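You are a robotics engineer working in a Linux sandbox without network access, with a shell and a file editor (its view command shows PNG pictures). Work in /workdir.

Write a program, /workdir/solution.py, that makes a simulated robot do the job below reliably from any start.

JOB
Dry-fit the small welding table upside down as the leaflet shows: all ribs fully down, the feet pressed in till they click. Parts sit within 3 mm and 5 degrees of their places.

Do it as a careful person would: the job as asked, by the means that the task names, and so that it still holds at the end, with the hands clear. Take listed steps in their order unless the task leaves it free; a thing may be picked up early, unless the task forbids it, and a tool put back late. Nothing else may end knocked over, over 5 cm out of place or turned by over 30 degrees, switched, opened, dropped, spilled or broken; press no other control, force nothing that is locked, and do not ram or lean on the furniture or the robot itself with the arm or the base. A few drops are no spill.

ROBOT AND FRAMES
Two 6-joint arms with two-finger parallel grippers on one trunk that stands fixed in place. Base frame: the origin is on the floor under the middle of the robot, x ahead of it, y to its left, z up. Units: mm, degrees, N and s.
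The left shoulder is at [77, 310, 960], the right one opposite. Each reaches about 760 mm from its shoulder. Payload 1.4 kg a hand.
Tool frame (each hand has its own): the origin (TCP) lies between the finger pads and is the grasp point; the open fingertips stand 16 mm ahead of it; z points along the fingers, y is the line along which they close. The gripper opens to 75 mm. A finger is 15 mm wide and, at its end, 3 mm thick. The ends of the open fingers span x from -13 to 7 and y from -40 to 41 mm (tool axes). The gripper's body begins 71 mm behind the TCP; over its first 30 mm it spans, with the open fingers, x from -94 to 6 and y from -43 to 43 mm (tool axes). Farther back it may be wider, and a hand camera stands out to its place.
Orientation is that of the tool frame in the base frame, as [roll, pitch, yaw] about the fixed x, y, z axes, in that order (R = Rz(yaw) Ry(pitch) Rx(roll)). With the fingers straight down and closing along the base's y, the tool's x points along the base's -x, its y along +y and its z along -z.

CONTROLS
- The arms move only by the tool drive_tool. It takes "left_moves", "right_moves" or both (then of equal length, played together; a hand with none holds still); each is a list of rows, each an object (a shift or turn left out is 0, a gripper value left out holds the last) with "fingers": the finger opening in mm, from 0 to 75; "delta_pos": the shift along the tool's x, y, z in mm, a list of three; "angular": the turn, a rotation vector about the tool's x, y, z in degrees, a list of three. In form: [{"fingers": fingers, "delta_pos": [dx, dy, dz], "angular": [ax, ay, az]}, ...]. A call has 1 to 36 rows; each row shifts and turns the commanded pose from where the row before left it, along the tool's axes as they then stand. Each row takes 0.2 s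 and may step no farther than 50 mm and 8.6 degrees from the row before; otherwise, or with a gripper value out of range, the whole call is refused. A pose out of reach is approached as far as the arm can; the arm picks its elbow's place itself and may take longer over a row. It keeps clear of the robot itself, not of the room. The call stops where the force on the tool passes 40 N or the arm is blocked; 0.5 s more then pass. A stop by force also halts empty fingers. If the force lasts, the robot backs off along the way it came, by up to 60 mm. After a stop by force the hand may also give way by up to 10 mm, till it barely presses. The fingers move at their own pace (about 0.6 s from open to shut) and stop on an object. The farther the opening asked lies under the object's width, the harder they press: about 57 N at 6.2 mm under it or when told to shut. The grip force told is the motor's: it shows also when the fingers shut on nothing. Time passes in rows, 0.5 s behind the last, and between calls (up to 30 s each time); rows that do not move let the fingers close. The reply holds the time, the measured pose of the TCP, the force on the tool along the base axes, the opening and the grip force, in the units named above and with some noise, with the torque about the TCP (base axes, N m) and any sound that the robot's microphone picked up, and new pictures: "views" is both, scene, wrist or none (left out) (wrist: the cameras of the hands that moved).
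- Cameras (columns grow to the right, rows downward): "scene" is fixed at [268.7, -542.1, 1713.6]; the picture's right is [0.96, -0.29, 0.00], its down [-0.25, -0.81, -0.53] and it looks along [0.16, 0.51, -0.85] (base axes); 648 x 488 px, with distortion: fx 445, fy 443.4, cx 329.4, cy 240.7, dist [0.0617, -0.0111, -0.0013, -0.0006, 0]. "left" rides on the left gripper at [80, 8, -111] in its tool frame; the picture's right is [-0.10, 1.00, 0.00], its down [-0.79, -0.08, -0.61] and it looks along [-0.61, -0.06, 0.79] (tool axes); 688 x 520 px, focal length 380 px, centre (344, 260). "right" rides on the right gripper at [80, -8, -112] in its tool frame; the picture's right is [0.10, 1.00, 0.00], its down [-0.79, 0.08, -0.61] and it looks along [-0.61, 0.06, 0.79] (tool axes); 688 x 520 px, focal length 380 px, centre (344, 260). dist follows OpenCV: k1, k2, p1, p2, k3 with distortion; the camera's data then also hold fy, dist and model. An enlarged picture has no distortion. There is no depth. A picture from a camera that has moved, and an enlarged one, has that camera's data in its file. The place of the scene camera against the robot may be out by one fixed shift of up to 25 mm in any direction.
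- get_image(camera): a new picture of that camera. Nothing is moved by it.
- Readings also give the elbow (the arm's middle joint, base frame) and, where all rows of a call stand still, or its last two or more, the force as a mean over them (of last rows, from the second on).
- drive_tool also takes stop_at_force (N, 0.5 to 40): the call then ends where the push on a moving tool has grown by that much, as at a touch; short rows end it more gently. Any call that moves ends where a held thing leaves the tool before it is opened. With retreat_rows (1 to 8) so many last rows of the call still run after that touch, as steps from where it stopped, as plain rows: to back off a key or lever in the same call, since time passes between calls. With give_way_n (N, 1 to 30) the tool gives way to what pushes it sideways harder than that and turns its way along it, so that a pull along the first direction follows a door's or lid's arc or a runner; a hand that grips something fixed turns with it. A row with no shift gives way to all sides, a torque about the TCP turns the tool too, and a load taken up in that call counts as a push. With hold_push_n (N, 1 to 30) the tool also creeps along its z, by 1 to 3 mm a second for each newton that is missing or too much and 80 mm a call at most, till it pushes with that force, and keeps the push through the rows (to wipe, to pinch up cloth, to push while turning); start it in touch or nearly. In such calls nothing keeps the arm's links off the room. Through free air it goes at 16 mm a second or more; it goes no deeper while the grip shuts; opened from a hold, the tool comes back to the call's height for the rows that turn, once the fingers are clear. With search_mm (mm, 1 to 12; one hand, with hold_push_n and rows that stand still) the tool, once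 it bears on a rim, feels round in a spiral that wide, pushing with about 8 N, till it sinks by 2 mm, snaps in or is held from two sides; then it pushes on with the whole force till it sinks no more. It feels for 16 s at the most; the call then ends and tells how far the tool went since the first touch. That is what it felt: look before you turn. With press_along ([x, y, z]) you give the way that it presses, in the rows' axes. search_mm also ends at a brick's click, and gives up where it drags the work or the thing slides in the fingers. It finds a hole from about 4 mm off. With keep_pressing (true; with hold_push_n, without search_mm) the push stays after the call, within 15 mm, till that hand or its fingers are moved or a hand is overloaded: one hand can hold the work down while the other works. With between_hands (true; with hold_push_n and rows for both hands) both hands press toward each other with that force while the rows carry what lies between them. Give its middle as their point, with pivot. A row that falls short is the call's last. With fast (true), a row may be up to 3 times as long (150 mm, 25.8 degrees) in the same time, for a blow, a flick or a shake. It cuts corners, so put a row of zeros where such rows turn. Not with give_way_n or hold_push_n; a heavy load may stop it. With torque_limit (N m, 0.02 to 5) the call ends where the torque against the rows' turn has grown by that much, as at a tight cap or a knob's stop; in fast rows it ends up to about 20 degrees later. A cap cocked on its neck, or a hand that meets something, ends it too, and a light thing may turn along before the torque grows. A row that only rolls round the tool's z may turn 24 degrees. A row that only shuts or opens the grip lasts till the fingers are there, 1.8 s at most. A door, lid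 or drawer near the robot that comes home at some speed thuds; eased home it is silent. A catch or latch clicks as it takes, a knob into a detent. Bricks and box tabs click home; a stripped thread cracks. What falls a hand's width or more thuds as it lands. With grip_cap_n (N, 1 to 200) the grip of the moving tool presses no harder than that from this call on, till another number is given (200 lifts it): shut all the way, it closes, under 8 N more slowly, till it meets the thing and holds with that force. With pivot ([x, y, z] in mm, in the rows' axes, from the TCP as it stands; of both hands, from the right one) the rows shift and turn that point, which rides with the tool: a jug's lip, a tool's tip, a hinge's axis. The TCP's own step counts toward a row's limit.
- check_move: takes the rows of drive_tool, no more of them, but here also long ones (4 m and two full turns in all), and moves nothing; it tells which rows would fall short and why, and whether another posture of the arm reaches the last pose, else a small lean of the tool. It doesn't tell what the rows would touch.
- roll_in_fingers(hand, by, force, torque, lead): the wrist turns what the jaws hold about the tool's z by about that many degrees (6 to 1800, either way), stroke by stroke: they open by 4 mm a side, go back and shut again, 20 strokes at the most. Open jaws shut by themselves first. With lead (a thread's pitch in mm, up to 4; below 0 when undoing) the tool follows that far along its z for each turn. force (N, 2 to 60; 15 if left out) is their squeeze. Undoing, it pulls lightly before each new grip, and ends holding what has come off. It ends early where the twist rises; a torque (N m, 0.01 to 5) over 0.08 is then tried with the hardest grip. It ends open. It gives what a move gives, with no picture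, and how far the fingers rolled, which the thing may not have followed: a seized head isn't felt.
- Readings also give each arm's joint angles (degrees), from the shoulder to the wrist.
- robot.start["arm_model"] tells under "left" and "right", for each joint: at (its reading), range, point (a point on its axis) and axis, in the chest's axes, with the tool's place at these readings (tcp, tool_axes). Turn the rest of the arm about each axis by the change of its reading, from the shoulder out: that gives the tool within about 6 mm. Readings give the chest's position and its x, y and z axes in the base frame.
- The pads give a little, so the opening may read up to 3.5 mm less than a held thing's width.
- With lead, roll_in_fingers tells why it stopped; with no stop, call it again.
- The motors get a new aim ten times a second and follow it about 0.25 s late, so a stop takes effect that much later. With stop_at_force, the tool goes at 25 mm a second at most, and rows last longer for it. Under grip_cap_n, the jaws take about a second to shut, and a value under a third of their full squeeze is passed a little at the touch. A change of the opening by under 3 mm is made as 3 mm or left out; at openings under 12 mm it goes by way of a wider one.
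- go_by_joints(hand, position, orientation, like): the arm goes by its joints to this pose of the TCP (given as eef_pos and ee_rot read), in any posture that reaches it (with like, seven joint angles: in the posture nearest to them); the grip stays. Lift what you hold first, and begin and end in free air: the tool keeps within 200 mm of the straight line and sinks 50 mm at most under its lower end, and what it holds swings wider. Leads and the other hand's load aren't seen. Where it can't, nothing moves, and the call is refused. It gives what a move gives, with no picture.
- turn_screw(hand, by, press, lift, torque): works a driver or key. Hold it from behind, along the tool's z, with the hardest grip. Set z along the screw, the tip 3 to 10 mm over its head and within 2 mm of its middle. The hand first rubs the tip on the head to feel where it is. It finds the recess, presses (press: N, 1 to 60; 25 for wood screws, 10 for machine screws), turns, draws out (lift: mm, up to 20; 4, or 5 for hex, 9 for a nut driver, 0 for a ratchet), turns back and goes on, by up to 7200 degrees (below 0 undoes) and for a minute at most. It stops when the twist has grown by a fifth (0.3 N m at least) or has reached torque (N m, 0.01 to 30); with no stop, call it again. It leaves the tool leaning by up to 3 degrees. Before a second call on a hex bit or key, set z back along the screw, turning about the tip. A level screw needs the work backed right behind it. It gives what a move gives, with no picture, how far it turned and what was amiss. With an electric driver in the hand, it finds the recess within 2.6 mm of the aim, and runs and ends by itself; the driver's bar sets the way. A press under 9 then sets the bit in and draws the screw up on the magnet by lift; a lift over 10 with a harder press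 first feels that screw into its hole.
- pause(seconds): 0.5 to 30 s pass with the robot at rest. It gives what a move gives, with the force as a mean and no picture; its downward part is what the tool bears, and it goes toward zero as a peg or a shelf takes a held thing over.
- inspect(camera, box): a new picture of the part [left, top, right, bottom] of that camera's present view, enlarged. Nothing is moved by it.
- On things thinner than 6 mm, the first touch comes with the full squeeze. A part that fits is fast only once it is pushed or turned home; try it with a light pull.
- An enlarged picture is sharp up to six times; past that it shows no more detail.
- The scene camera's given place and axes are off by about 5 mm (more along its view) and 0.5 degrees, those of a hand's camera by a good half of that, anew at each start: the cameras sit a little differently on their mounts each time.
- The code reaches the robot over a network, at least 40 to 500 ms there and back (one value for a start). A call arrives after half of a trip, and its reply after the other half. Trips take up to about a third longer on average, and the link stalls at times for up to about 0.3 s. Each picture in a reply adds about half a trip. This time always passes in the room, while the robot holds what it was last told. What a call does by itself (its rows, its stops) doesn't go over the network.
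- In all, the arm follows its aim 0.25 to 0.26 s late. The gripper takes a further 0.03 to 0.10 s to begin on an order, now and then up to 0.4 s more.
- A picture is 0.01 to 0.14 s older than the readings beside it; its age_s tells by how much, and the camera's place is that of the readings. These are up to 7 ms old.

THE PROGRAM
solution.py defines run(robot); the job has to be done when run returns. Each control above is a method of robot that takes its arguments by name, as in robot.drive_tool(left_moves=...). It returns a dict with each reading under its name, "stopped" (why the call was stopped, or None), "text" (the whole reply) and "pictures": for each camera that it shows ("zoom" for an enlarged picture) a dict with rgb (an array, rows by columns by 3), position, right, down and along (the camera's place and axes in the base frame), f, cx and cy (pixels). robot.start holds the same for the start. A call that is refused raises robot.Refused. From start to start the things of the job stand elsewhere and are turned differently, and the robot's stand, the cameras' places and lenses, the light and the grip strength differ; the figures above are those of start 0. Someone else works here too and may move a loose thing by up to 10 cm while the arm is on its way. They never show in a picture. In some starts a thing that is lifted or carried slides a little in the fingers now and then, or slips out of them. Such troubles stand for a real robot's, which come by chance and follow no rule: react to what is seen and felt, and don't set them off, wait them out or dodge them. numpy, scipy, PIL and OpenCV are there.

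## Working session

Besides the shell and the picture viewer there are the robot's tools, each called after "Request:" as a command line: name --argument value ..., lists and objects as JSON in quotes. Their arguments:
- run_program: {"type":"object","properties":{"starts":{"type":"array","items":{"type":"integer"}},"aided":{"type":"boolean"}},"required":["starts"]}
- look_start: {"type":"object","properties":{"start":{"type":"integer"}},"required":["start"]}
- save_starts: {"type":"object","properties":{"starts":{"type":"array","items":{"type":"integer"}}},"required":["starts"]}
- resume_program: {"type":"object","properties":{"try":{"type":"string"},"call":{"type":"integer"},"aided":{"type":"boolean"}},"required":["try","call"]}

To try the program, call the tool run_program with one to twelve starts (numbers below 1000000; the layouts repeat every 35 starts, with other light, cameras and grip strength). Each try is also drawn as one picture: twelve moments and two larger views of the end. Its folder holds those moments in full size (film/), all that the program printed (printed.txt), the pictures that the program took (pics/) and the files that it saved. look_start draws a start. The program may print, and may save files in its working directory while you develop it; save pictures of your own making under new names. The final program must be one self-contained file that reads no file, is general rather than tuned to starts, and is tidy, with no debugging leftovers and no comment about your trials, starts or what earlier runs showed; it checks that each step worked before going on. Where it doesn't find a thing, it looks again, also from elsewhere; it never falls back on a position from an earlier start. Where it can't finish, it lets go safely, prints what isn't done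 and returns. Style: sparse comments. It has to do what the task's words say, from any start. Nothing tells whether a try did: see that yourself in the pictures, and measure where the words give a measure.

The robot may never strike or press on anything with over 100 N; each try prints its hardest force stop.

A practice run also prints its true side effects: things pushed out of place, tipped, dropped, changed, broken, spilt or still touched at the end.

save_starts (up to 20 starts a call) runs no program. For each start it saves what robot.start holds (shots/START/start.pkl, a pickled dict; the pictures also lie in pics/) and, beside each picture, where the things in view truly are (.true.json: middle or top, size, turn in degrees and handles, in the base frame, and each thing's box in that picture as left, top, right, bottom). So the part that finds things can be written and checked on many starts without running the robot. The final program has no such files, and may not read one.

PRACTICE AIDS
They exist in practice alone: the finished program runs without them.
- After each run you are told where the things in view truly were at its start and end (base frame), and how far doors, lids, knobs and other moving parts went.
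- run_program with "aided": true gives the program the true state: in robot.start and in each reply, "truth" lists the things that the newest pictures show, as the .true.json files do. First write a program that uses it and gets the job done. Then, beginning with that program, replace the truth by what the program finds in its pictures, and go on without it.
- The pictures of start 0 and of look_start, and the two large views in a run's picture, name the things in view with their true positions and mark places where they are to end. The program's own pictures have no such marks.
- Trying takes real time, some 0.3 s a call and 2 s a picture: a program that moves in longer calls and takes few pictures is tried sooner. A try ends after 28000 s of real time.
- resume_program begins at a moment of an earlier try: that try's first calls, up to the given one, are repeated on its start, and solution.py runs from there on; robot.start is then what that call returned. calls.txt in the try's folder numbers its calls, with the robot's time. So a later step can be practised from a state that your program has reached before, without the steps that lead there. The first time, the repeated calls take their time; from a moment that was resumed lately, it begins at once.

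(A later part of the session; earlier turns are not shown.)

```bash
cd /workdir; ls; cat src/kin.py; cat src/exp.py; cat e4.py
```

```text
cal.pkl
chk.py
dev.py
e1.py
e2.py
e3.py
e4.py
ld.py
mont.py
pics
runs
shots
solution.py
src
start0
stats.py
t1.py
t2.py
t3.py
t4.py
t5.py
t6.py
t7.py
t8.py
t9.py
truth.py
v
import numpy as np
import cv2
from scipy.linalg import block_diag
from scipy.spatial import cKDTree
from scipy.spatial.transform import Rotation as Rot


def rotm(w):
    return cv2.Rodrigues(np.radians(np.asarray(w, float)))[0]


def rotv(R):
    return Rot.from_matrix(R[:3, :3]).as_rotvec(degrees=True)


def frame(p=(0, 0, 0), w=(0, 0, 0)):
    T = np.eye(4)
    T[:3, :3] = rotm(w)
    T[:3, 3] = p
    return T


def inv(T):
    U = np.eye(4)
    U[:3, :3] = T[:3, :3].T
    U[:3, 3] = -T[:3, :3].T @ T[:3, 3]
    return U


def apply(T, P):
    return np.asarray(P, float) @ T[:3, :3].T + T[:3, 3]


def shifted(T, d):
    U = T.copy()
    U[:3, 3] += d
    return U


FLIP = np.diag([-1.0, 1.0, -1.0, 1.0])


def down(p, yaw=0.0, lean=0.0):
    """Fingers down; the camera looks toward the heading yaw, and lean raises the fingers that way."""
    return frame(p, (0, 0, yaw)) @ frame(w=(0, -lean, 0)) @ FLIP


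class Chain:
    """Joints: azimuth, shoulder, elbow, wrist pitch, wrist side tilt, roll."""
    UPPER, FORE, BEND, WRIST = 264.0, 252.24, 13.76, 74.0
    TOOL = np.array([44.0, 0.0, 166.5])
    LOW = np.array([-140, -88, 22, -88, -88, -118.0])
    HIGH = np.array([140, 118, 175, 88, 88, 118.0])

    def __init__(self, start, hand):
        point = np.array(start['arm_model'][hand]['point']) + np.round(start['chest position'])
        self.base = np.array([point[0, 0], point[0, 1], point[1, 2]])

    def joints(self, q):
        """Shoulder, elbow, pitch joint and wrist centre."""
        a = np.radians(np.cumsum(q[1:4]) - [0, self.BEND, 0])
        L = np.array([self.UPPER, self.FORE, self.WRIST])
        r = np.cumsum(np.r_[20.0, L * np.sin(a)])
        z = np.cumsum(np.r_[0.0, L * np.cos(a)])
        az = np.radians(q[0])
        return self.base + np.c_[r * np.cos(az), r * np.sin(az), z]

    def fk(self, q):
        T = np.eye(4)
        T[:3, :3] = rotm((0, 0, q[0])) @ rotm((0, sum(q[1:4]), 0)) @ rotm((q[4], 0, 0)) @ rotm((0, 0, q[5]))
        T[:3, 3] = self.joints(q)[-1] + T[:3, :3] @ self.TOOL
        return T

    def solve(self, T):
        """Joints for one pose or a stack of poses, and how far inside their ranges they are."""
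        R = T[..., :3, :3]
        W = T[..., :3, 3] - R @ self.TOOL - self.base
        az = np.arctan2(W[..., 1], W[..., 0])
        c, s = np.cos(az)[..., None], np.sin(az)[..., None]
        out, side = c * R[..., 0, :] + s * R[..., 1, :], c * R[..., 1, :] - s * R[..., 0, :]
        pitch = np.arctan2(out[..., 2], R[..., 2, 2]) % (2 * np.pi)
        tilt = -np.arcsin(np.clip(side[..., 2], -1, 1))
        roll = np.arctan2(side[..., 0], side[..., 1])
        r = np.hypot(W[..., 0], W[..., 1]) - 20 - self.WRIST * np.sin(pitch)
        z = W[..., 2] - self.WRIST * np.cos(pitch)
        k = (r * r + z * z - self.UPPER ** 2 - self.FORE ** 2) / (2 * self.UPPER * self.FORE)
        bend = np.arccos(np.clip(k, -1, 1))
        q1 = np.arctan2(r, z) - np.arctan2(self.FORE * np.sin(bend), self.UPPER + self.FORE * np.cos(bend))
        q2 = bend + np.radians(self.BEND)
        q = np.degrees(np.stack([az, q1, q2, pitch - q1 - q2, tilt, roll], -1))
        return q, np.minimum(q - self.LOW, self.HIGH - q).min(-1) - 100 * np.maximum(k - 1, 0)

    def ik(self, T, margin=0.0):
        q, room = self.solve(T)
        return q if room >= margin else None


def read_pose(r, hand):
    T = np.eye(4)
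    T[:3, :3] = Rot.from_euler('xyz', r[hand + '_ee_rot'], degrees=True).as_matrix()
    T[:3, 3] = r[hand + '_eef_pos']
    return T
import pickle
np.set_printoptions(precision=2,suppress=True,linewidth=200)
class X:
    def __init__(s,robot,h,log):
        s.robot,s.h,s.log=robot,h,log; s.c=Chain(robot.start,h); s.cmd=read_pose(robot.start,h); s.r=robot.start
    def note(s,tag,r):
        s.r=r; s.log.append(dict(tag=tag,h=s.h,cmd=s.cmd.copy(),r=r)); return r
    def send(s,Ts,tag='',fingers=None,**k):
        rows=[]
        for T in Ts:
            D=inv(s.cmd)@T; row={'delta_pos':D[:3,3].tolist(),'angular':rotv(D).tolist()}
            if fingers is not None: row['fingers']=fingers
            rows.append(row); s.cmd=T.copy()
        for i in range(0,len(rows),36): r=s.robot.drive_tool(**{s.h+'_moves':rows[i:i+36]},**k)
        return s.note(tag,r)
    def goq(s,q,tag='',step=35,**k):
        q0=s.c.ik(s.cmd); n=1
        while True:
            Ts=[s.c.fk(q0+(q-q0)*i/n) for i in range(n+1)]
            if all(np.linalg.norm(a[:3,3]-b[:3,3])<step and np.linalg.norm(rotv(inv(a)@b))<7.5 for a,b in zip(Ts,Ts[1:])): break
            n+=1
        return s.send(Ts[1:],tag,**k)
    def go(s,T,tag='',**k):
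        q=s.c.ik(T,margin=1); assert q is not None,(tag,T)
        return s.goq(q,tag,**k)
    def line(s,d,n,tag='',**k):
        return s.send([shifted(s.cmd,np.array(d)*(i+1)/n) for i in range(n)],tag,**k)
    def pic(s,tag,box=None,cam=None):
        cam=cam or s.h
        r=s.robot.get_image(camera=cam) if box is None else s.robot.inspect(camera=cam,box=box)
        s.log.append(dict(tag=tag,h=s.h,cmd=s.cmd.copy(),r=s.r,pic=list(r['pictures'].values())[0],box=box))
    def show(s,tag):
        r=s.r; M=read_pose(r,s.h)
        print(tag,r['time'],'at',M[:3,3],'err',M[:3,3]-s.cmd[:3,3],rotv(M@inv(s.cmd)),'F',r[s.h+'_ft_force'],r['stopped'], '|'.join(l for l in r['text'].split('\n') if not l.startswith(('left','right','chest','time'))))
SURVEY=[(330,130,-35,12),(400,200,-100,10),(190,60,-10,0),(300,-20,35,12),(430,250,0,28),(450,480,-60,15),(320,330,0,15),(300,300,75,5),(200,520,-10,10),(150,330,0,0)]
def run(robot):
    log=[]; A={h:X(robot,h,log) for h in ('left','right')}
    try:
        for h,s in (('left',1),('right',-1)): A[h].go(down([280,s*400,980],0,10)); A[h].pic('open')
        for h,s in (('left',1),('right',-1)):
            a=A[h]
            for x,y,yaw,lean in SURVEY:
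                T=down([0,0,980],s*yaw,lean); T[:2,3]=np.array([x,s*y])-apply(T,[80,0,-111])[:2]
                while a.c.ik(T,3) is None: T[:2,3]+=(a.c.base[:2]+[200,0]-T[:2,3])*.02
                a.go(T,fingers=0); a.pic('sv')
            a.go(down([280,s*400,980],0,10))
    finally:
        pickle.dump(log,open('log.pkl','wb'))
```

```bash
cd /workdir; cat src/shapes.py; cat src/fit.py; cat dev.py; cat ld.py; cat truth.py; cat mont.py
```

```text
BENCH = 740.0
LONG_Y = (-85.0, -49.25, 49.25, 85.0)
CROSS_X = (-135.0, -99.25, -33.0, 33.0, 99.25, 135.0)


class Shape:
    """Short pieces of a part's sharp edges, with their two faces' normals, and boxes that fill it."""

    def __init__(self, boxes):
        self.boxes = np.array(boxes, float).reshape(-1, 2, 3)
        self.pieces = np.zeros((0, 13))

    def edge(self, a, b, n1, n2, convex=True, step=5.0):
        n = max(1, round(np.linalg.norm(b - a) / step))
        rows = [np.r_[a + (b - a) * (i + 0.5) / n, (b - a) / n, n1, n2, convex] for i in range(n)]
        self.pieces = np.vstack([self.pieces, rows])

    def prism(self, outline, low, high, axes=np.eye(3), caps=(1, -1), sides=True):
        u, v, w = np.asarray(axes, float)
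        P = [x * u + y * v for x, y in outline]
        N = [np.cross(b - a, w) / np.linalg.norm(b - a) for a, b in zip(P, P[1:] + P[:1])]
        for i, (a, b) in enumerate(zip(P, P[1:] + P[:1])):
            for cap in caps:
                h = w * (high if cap > 0 else low)
                self.edge(a + h, b + h, N[i], cap * w)
            if sides and N[i] @ N[i - 1] < 0.8:
                self.edge(a + w * low, a + w * high, N[i - 1], N[i], np.cross(N[i - 1], N[i]) @ w > 0)
        return self


def rect(w, h, x=0.0, y=0.0):
    return [(x + a * w / 2, y + b * h / 2) for a, b in ((-1, -1), (1, -1), (1, 1), (-1, 1))]


def plate_shape():
    s = Shape([[(-150, -100, -6), (150, 100, 0)]]).prism(rect(300, 200), -6, 0, caps=(1,), sides=False)
    for x in (-66, 66):
        for y in LONG_Y:
            s.prism(rect(30.3, 5.3, x, y)[::-1], -6, 0, caps=(1,), sides=False)
    for x in (-66, 0, 66):
        for y in (-25, 25):
            ring = [(x + 8.0 * np.cos(a), y - 8.0 * np.sin(a)) for a in np.radians(range(0, 360, 30))]
            s.prism(ring, -6, 0, caps=(1,), sides=False)
    return s


def rib_shape(half, notches, up):
    """Origin in the middle of the top edge; the notches open upward (with tabs below) or downward."""
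    z, d = (0, -1) if up else (-44, 1)
    cut = [(x + a, z + d * b) for x in notches for a, b in ((-4.3, 0), (-2.8, 3), (-2.8, 22.4), (2.8, 22.4), (2.8, 3), (4.3, 0))]
    tabs = [(x + a, -44 - b) for x in (-66, 66) for a, b in ((-15, 0), (-15, 3.5), (-13.5, 5.4), (13.5, 5.4), (15, 3.5), (15, 0))]
    lower, upper = (tabs, cut) if up else (cut, [])
    outline = [(-half, -44), *lower, (half, -44), (half, 0), *upper[::-1], (-half, 0)]
    ends = [-half, *[x + a for x in notches for a in (-4, 4)], half]
    boxes = [[(a, -2.5, -44), (b, 2.5, 0)] for a, b in zip(ends[::2], ends[1::2])]
    boxes.append([(-half, -2.5, -44 if up else -21.5), (half, 2.5, -22.5 if up else 0)])
    if up:
        boxes += [[(x - 14, -2.5, -49), (x + 14, 2.5, -40)] for x in (-66, 66)]
    return Shape(boxes).prism(outline, -2.5, 2.5, [(1, 0, 0), (0, 0, 1), (0, -1, 0)])


def leg_shape():
    s = Shape([[(-15, -15, -120), (15, 15, 0)]]).prism(rect(30, 30), -120, 0)
    return s.prism(rect(26, 26)[::-1], -120, 0, caps=(1,), sides=False)


def foot_shape():
    s = Shape([[(-15, -15, -10), (15, 15, 0)], [(-12.5, -12.5, -24), (12.5, 12.5, -9)]])
    return s.prism(rect(29.4, 29.4), -9.7, -0.3).prism(rect(25, 25), -24, -10, caps=(-1,))


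SHAPES = {'plate': plate_shape(), 'long': rib_shape(145, CROSS_X, True), 'cross': rib_shape(95, LONG_Y, False),
          'leg': leg_shape(), 'foot': foot_shape()}


def twist(T):
    return np.r_[T[:3, 3], rotv(T)]


def spread(*sigmas):
    return np.diag(np.square(np.array(sigmas, float)))


class Node:
    """A pose on its parent, with the value and covariance (own axes, mm and degrees) expected of it."""

    def __init__(self, T, cov=None, parent=None):
        self.parent = parent
        self.expect(T, cov)

    def expect(self, T, cov):
        self.T, self.T0, self.cov, self.post = T.copy(), T.copy(), cov, cov

    def chain(self):
        return (self.parent.chain() if self.parent else []) + [self]

    @property
    def world(self):
        return self.parent.world @ self.T if self.parent else self.T


class Part(Node):
    def __init__(self, kind, T, cov=None, parent=None):
        super().__init__(T, cov, parent)
        self.kind, self.shape = kind, SHAPES[kind]


def gripper_hulls(gap):
    """Convex pieces of the fingers and the gripper's body, in the tool frame."""
    levels = [(16.5, -4, 3), (-6, -16, 7.5), (-58, -70, 24), (-72, -94, 26)]
    hulls = [[(x, y, z) for x in (-94, 14) for y in (-52, 52) for z in (-62, -90)]]
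    for side in (-1, 1):
        for pair in zip(levels, levels[1:]):
            hulls.append([(x, side * (gap / 2 + y), z) for z, back, thick in pair for x in (back, 7) for y in (0, thick)])
    return np.array(hulls, float)


class View:
    """A hand camera's picture; tool is the node of that hand's true pose."""

    def __init__(self, picture, tool, mount, gap):
        self.rgb, self.tool, self.mount = picture['rgb'], tool, mount
        self.f, self.centre = picture['f'], np.array([picture['cx'], picture['cy']]) - 0.5
        self.log = cv2.GaussianBlur(np.log(self.rgb.astype(np.float32) + 12), (0, 0), 0.7)
        self.size = np.array(self.rgb.shape[1::-1])
        mask = np.zeros(self.rgb.shape[:2], np.uint8)
        for hull in gripper_hulls(gap):
            cv2.fillConvexPoly(mask, cv2.convexHull(self.pixels(apply(inv(mount), hull)).astype(np.int32)), 1)
        grow = 2 * int(self.f / 65) + 1
        self.clear = cv2.dilate(mask, np.ones((grow, grow), np.uint8)) == 0

    @property
    def camera(self):
        return self.tool.world @ self.mount

    def pixels(self, P):
        return self.centre + self.f * P[..., :2] / np.maximum(P[..., 2:], 5)

    def project(self, P):
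        return self.pixels(apply(inv(self.camera), P))

    def shows(self, uv, border=3):
        inside = np.all((uv > border) & (uv < self.size - 1 - border), -1)
        ij = np.clip(uv, 0, self.size - 1).astype(int)
        return inside & self.clear[ij[..., 1], ij[..., 0]]


def hidden(P, eye, parts, shrink=0.25):
    """Which of the points P are behind a part when seen from the eye."""
    out = np.zeros(len(P), bool)
    for part in parts:
        U = inv(part.world)
        o, d = apply(U, eye), (P - eye) @ U[:3, :3].T
        d = 1 / np.where(np.abs(d) < 1e-6, 1e-6, d)
        boxes = part.shape.boxes + [[shrink], [-shrink]]
        todo = np.flatnonzero(~out)
        for B in (np.array([[boxes[:, 0].min(0), boxes[:, 1].max(0)]]), boxes):
            a, b = (B[:, 0] - o) * d[todo, None], (B[:, 1] - o) * d[todo, None]
            near, far = np.minimum(a, b).max(-1), np.maximum(a, b).min(-1)
            todo = todo[((near < far) & (near < 1) & (far > 0)).any(1)]
        out[todo] = True
    return out


class Edges:
    """The edge pieces of some parts that a view should show, and the picture's edges beside each."""

    def __init__(self, view, parts, screens):
        self.view, self.parts = view, parts
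        eye, rows = view.camera[:3, 3], []
        for k, part in enumerate(parts):
            S, W = part.shape.pieces, part.world
            ray = apply(inv(W), eye) - S[:, :3]
            a, b = (S[:, 6:9] * ray).sum(1) > 0, (S[:, 9:12] * ray).sum(1) > 0
            S = S[np.where(S[:, 12] > 0, a | b, a & b)]
            rows.append(np.c_[np.full(len(S), k), S[:, :3], apply(W, S[:, :3]), S[:, 3:6] @ W[:3, :3].T])
        R = np.vstack(rows)
        a, b = view.project(R[:, 4:7] - R[:, 7:] / 2), view.project(R[:, 4:7] + R[:, 7:] / 2)
        ahead = apply(inv(view.camera), R[:, 4:7])[:, 2] > 25
        keep = np.flatnonzero(ahead & view.shows(a) & view.shows(b) & (np.linalg.norm(b - a, axis=1) > 1.5))
        keep = keep[~hidden(R[keep, 4:7], eye, screens)]
        uv, along = view.project(R[keep, 4:7]), (b - a)[keep]
        length = np.linalg.norm(along, axis=1)
        normal = along[:, ::-1] * [-1, 1] / length[:, None]
        i, j = cKDTree(uv).query_pairs(10, output_type='ndarray').T
        apart = np.abs(((uv[j] - uv[i]) * normal[i]).sum(1))
        beside = np.abs(((uv[j] - uv[i]) * along[i]).sum(1)) < 0.6 * length[i] ** 2
        merged = beside & (apart > 0.5) & (apart < 2.2) & (np.abs((normal[i] * normal[j]).sum(1)) > 0.9)
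        alone = np.ones(len(keep), bool)
        alone[i[merged]] = alone[j[merged]] = False
        self.owner, self.local = R[keep[alone], 0].astype(int), R[keep[alone], 1:4]
        self.uv, self.along, self.normal = uv[alone], along[alone], normal[alone]
        self.weight = np.clip(length[alone] / 8, 0.25, 1)

    def search(self, reach, keep=6):
        self.peak, self.strength = np.zeros((2, len(self.uv), keep))
        if not len(self.uv):
            return
        t = np.arange(-reach - 2, reach + 3)
        at = self.uv[:, None] + self.normal[:, None] * t[:, None]
        profile = 0
        for s in np.linspace(-0.36, 0.36, 5):
            grid = (at + s * self.along[:, None]).astype(np.float32)
            profile = profile + cv2.remap(self.view.log, grid, None, cv2.INTER_LINEAR, borderMode=cv2.BORDER_REPLICATE) / 5
        d = (profile[:, 2:] - profile[:, :-2]) / 2
        grey = d.mean(-1)
        g = np.sqrt(grey ** 2 + 2 * ((d - grey[..., None]) ** 2).mean(-1))
        a, b, c = g[:, :-2], g[:, 1:-1], g[:, 2:]
        top = np.where((b > a) & (b >= c) & self.view.shows(at[:, 2:-2], 1), b, 0)
        place = t[2:-2] + 0.5 * (a - c) / np.minimum(a - 2 * b + c, -1e-6)
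        best = np.argsort(-top, 1)[:, :keep]
        top = np.take_along_axis(top, best, 1)
        self.peak = np.take_along_axis(place, best, 1)
        self.strength = top ** 2 / (top ** 2 + 0.018 ** 2) * (0.6 + 0.4 * top / (top[:, :1] + 1e-6))

    def linear(self, nodes):
        """How far each piece now lies from where it was sought, and how that changes with the nodes."""
        view, U = self.view, inv(self.view.camera)
        P, J = np.zeros((len(self.uv), 3)), np.zeros((len(self.uv), 6 * len(nodes)))
        for k, part in enumerate(self.parts):
            P[self.owner == k] = apply(U @ part.world, self.local[self.owner == k])
        n = self.normal
        grad = view.f / P[:, 2:] * np.c_[n, -(n * P[:, :2]).sum(1) / P[:, 2]]
        for i, node in enumerate(nodes):
            sign = np.array([float(node in p.chain()) for p in self.parts])[self.owner] - (node is view.tool)
            M = U @ node.world
            J[:, 6 * i:6 * i + 6] = sign[:, None] * np.c_[grad @ M[:3, :3], np.radians(np.cross(P - M[:3, 3], grad)) @ M[:3, :3]]
        return ((view.pixels(P) - self.uv) * n).sum(1), J

    def match(self, parts=None, within=1.2):
        """The share of the pieces that lie on an edge of the picture, and their number."""
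        off = self.peak - self.linear([])[0][:, None]
        good = ((np.abs(off) < within) & (self.strength > 0.2)).any(1)
        use = np.isin(self.owner, [k for k, p in enumerate(self.parts) if parts is None or p in parts])
        w = self.weight[use]
        return float(w @ good[use] / max(w.sum(), 1e-6)), float(w.sum())


def best_offset(t0, J, peak, strength, weight, reach, rng):
    """Anneals over the whitened offset z for the most edge under the pieces at t0 + J z."""
    if len(t0) > 350:
        pick = rng.choice(len(t0), 350, replace=False)
        t0, J, peak, strength, weight = t0[pick], J[pick], peak[pick], strength[pick], weight[pick]
    _, s, Vt = np.linalg.svd(np.vstack([J / np.sqrt(len(J)), 1e-4 * np.eye(J.shape[1])]), full_matrices=False)
    A = (J @ Vt.T).astype(np.float32)
    grid = np.arange(-reach - 3, reach + 3.1, 0.5)
    base = np.arange(len(t0)) * len(grid)
    Z = rng.normal(size=(2500, len(s))) * np.minimum(1, 3 * s) * 1.2
    blur = max(s[0] / 3, 1.2)
    while True:
        table = (strength[..., None] * np.exp(-0.5 * ((grid - peak[..., None]) / blur) ** 2)).max(1)
        table = ((table - 0.5 * table.mean(1, keepdims=True)) * weight[:, None]).astype(np.float32).ravel()
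        for _ in range(2):
            index = np.clip((t0 - grid[0] + Z.astype(np.float32) @ A.T) * 2 + 0.5, 0, len(grid) - 1).astype(np.int32)
            score = table[base + index].sum(1) - 0.5 * (Z ** 2).sum(1)
            elite = []
            for i in np.argsort(-score)[:300]:
                if not elite or np.linalg.norm((Z[elite] - Z[i]) * s, axis=1).min() > 0.6 * blur:
                    elite.append(i)
                    if len(elite) == 24:
                        break
            top = Z[elite]
            step = np.minimum(0.55 * blur / s, 0.6)
            Z = np.vstack([top, np.repeat(top, 36, 0) + rng.normal(size=(36 * len(top), len(s))) * step])
        if blur < 1.0:
            return top[0] @ Vt
        blur /= 1.6


def fit(views, parts, nodes, screens=None, search=True):
    """Moves the nodes till the parts' edges lie on those of the views. Returns the views' Edges."""
    screens = parts if screens is None else screens
    cov = block_diag(*[n.cov for n in nodes])
    prior, rng = np.linalg.inv(cov), np.random.default_rng(0)

    def step(delta):
        for n, d in zip(nodes, delta.reshape(-1, 6)):
            n.T = n.T @ frame(d[:3], d[3:])

    def gather(sets):
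        t, J = (np.concatenate(x) for x in zip(*[e.linear(nodes) for e in sets]))
        return (t, J, *(np.concatenate([getattr(e, k) for e in sets]) for k in ('peak', 'strength', 'weight')))

    root = np.linalg.cholesky(block_diag(*[n.post for n in nodes]))
    for scale in (1.0, 0.3) if search else ():
        sets = [Edges(v, parts, screens) for v in views]
        sigma = np.concatenate([np.linalg.norm(e.linear(nodes)[1] @ root, axis=1) for e in sets]) * scale
        if len(sigma) < 4 or np.percentile(sigma, 90) < 0.8:
            break
        reach = int(np.clip(3 * np.percentile(sigma, 90), 6, 90))
        for e in sets:
            e.search(reach, 6 + reach // 10)
        t, J, peak, strength, weight = gather(sets)
        step(scale * root @ best_offset(t, scale * J @ root, peak, strength, weight, reach, rng))
    for widths in ((2.0, 1.4, 1.0), (1.0, 0.8, 0.7, 0.7)):
        sets = [Edges(v, parts, screens) for v in views]
        for e in sets:
            e.search(6, 4)
        for width in widths:
            t, J, peak, strength, weight = gather(sets)
            off = peak - t[:, None]
            like = strength * np.exp(-0.5 * (off / width) ** 2)
            pick = like.argmax(1)[:, None]
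            off, like = np.take_along_axis(off, pick, 1)[:, 0], np.take_along_axis(like, pick, 1)[:, 0]
            w = weight * like / (like + 0.15) / 0.8 ** 2
            H = J.T @ (J * w[:, None]) + prior
            step(np.linalg.solve(H, J.T @ (w * off) - prior @ np.concatenate([twist(inv(n.T0) @ n.T) for n in nodes])))
    post = np.linalg.inv(H)
    for i, n in enumerate(nodes):
        n.post = post[6 * i:6 * i + 6, 6 * i:6 * i + 6]
    return sets
import os
os.environ['OMP_NUM_THREADS']='1'; os.environ['OPENBLAS_NUM_THREADS']='1'
from ld import *
from truth import *
import time
for _f in ('kin','shapes','fit'): exec(compile(open(f'/workdir/src/{_f}.py').read(),_f,'exec'))
def campose(p):
    C=np.eye(4); C[:3,:3]=rotm(rotv(np.c_[p['right'],p['down'],p['along']])); C[:3,3]=p['position']; return C
def draw(v,sets=None,k=1.0,gain=1.5,mask=True):
    im=cv2.convertScaleAbs(np.ascontiguousarray(v.rgb[...,::-1]),alpha=gain)
    if mask: 
        cs,_=cv2.findContours((~v.clear).astype(np.uint8),cv2.RETR_LIST,cv2.CHAIN_APPROX_SIMPLE); cv2.drawContours(im,cs,-1,(255,128,0),1)
    if k!=1: im=cv2.resize(im,None,fx=k,fy=k,interpolation=cv2.INTER_CUBIC)
    for e in sets or []:
        if e.view is not v or not len(e.uv): continue
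        t=e.linear([])[0]; good=((np.abs(e.peak-t[:,None])<1.2)&(e.strength>.2)).any(1)
        for uv,a,n,tt,g in zip(e.uv,e.along,e.normal,t,good):
            p=(uv+n*tt+.5)*k-.5
            cv2.line(im,tuple(np.round((p-a*k*.25)*16).astype(int)),tuple(np.round((p+a*k*.25)*16).astype(int)),(0,255,0) if g else (0,0,255),1,cv2.LINE_AA,4)
    return im
def mkview(e,cov=None,tool=None):
    T=read_pose(e['r'],e['h']); 
    return View(e['pic'],tool or Node(T,spread(6,6,6,2.5,2.5,2.5) if cov is None else cov),inv(T)@campose(e['pic']),e['r'][e['h']+'_finger_gap'])
def resid(sets,kind,key,minpx=1.0,within=3.5):
    D={}
    for e in sets:
        if not len(e.uv): continue
        e.search(9,4); t=e.linear([])[0]; off=e.peak-t[:,None]; like=e.strength*np.exp(-.5*(off/within)**2); k=like.argmax(1); off=off[np.arange(len(k)),k]
        for i in range(len(k)):
            p=e.parts[e.owner[i]]
            if p.kind!=kind or like[i,k[i]]<.3: continue
            S=p.shape.pieces; row=S[np.abs(S[:,:3]-e.local[i]).sum(1).argmin()]
            for n in (row[6:9],row[9:12]):
                kk=key(row[:3],n)
                if kk is None: continue
                a=e.view.project(apply(p.world,[row[:3],row[:3]+n*.1])); g=(a[1]-a[0])@e.normal[i]*10
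                if abs(g)>minpx: D.setdefault(kk,[]).append(off[i]/g)
    for k in sorted(D):
        if len(D[k])>2: print(k,'%.2f sd %.2f n %d'%(np.median(D[k]),np.std(D[k]),len(D[k])),end=' | ')
    print()
import pickle,glob,cv2,numpy as np,sys
sys.path.insert(0,'src')
from mont import mont
np.set_printoptions(precision=2,suppress=True,linewidth=200)
def load(n):
    d=glob.glob(f'runs/{n:03d}_*')[0]
    return pickle.load(open(d+'/log.pkl','rb'))
def pics(L): return {e['tag']:e for e in L if 'pic' in e}
def bgr(p): return np.ascontiguousarray(p['rgb'][...,::-1])
def load(n,s=None):
    d=glob.glob(f'/workdir/runs/{n:03d}_*' if s is None else f'/workdir/runs/{n:03d}_start{s}')[0]
    return pickle.load(open(d+'/log.pkl','rb'))
import json,pickle,numpy as np,os
def truth(s):
    T={}
    for c in ('scene','left','right'):
        for t in json.load(open(f'/workdir/shots/{s}/pics/000_{c}.true.json'))['things']:
            T[(t['name'],tuple(t['centre']))]=t
    g=lambda n:[(np.array(t['centre']),t['yaw']) for k,t in T.items() if n in k[0]]
    return dict(plate=g('plate'),long=g('long'),short=g('short'),leg=g('leg'),foot=g('foot'))
def start(s): return pickle.load(open(f'/workdir/shots/{s}/start.pkl','rb'))
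STARTS=[s for s in range(35) if s!=16]
import sys,cv2,numpy as np
def mont(ims,cols,out,scale=1.0,labels=None):
    ims=[cv2.imread(i) if isinstance(i,str) else i for i in ims]
    ims=[cv2.resize(i,None,fx=scale,fy=scale,interpolation=cv2.INTER_AREA if scale<1 else cv2.INTER_CUBIC) if scale!=1 else i.copy() for i in ims]
    h=max(i.shape[0] for i in ims); w=max(i.shape[1] for i in ims)
    rows=(len(ims)+cols-1)//cols
    M=np.zeros((rows*h,cols*w,3),np.uint8)
    for k,i in enumerate(ims):
        if i.ndim==2: i=cv2.cvtColor(i,cv2.COLOR_GRAY2BGR)
        if labels: cv2.putText(i,str(labels[k]),(4,16),0,0.55,(0,255,255),1,cv2.LINE_AA)
        M[k//cols*h:k//cols*h+i.shape[0],k%cols*w:k%cols*w+i.shape[1]]=i
    cv2.imwrite(out,M)
if __name__=='__main__':
    fs=sys.argv[4:]
    mont(fs,int(sys.argv[2]),sys.argv[1],float(sys.argv[3]),[f.split('/')[-1][:-4] for f in fs])
```

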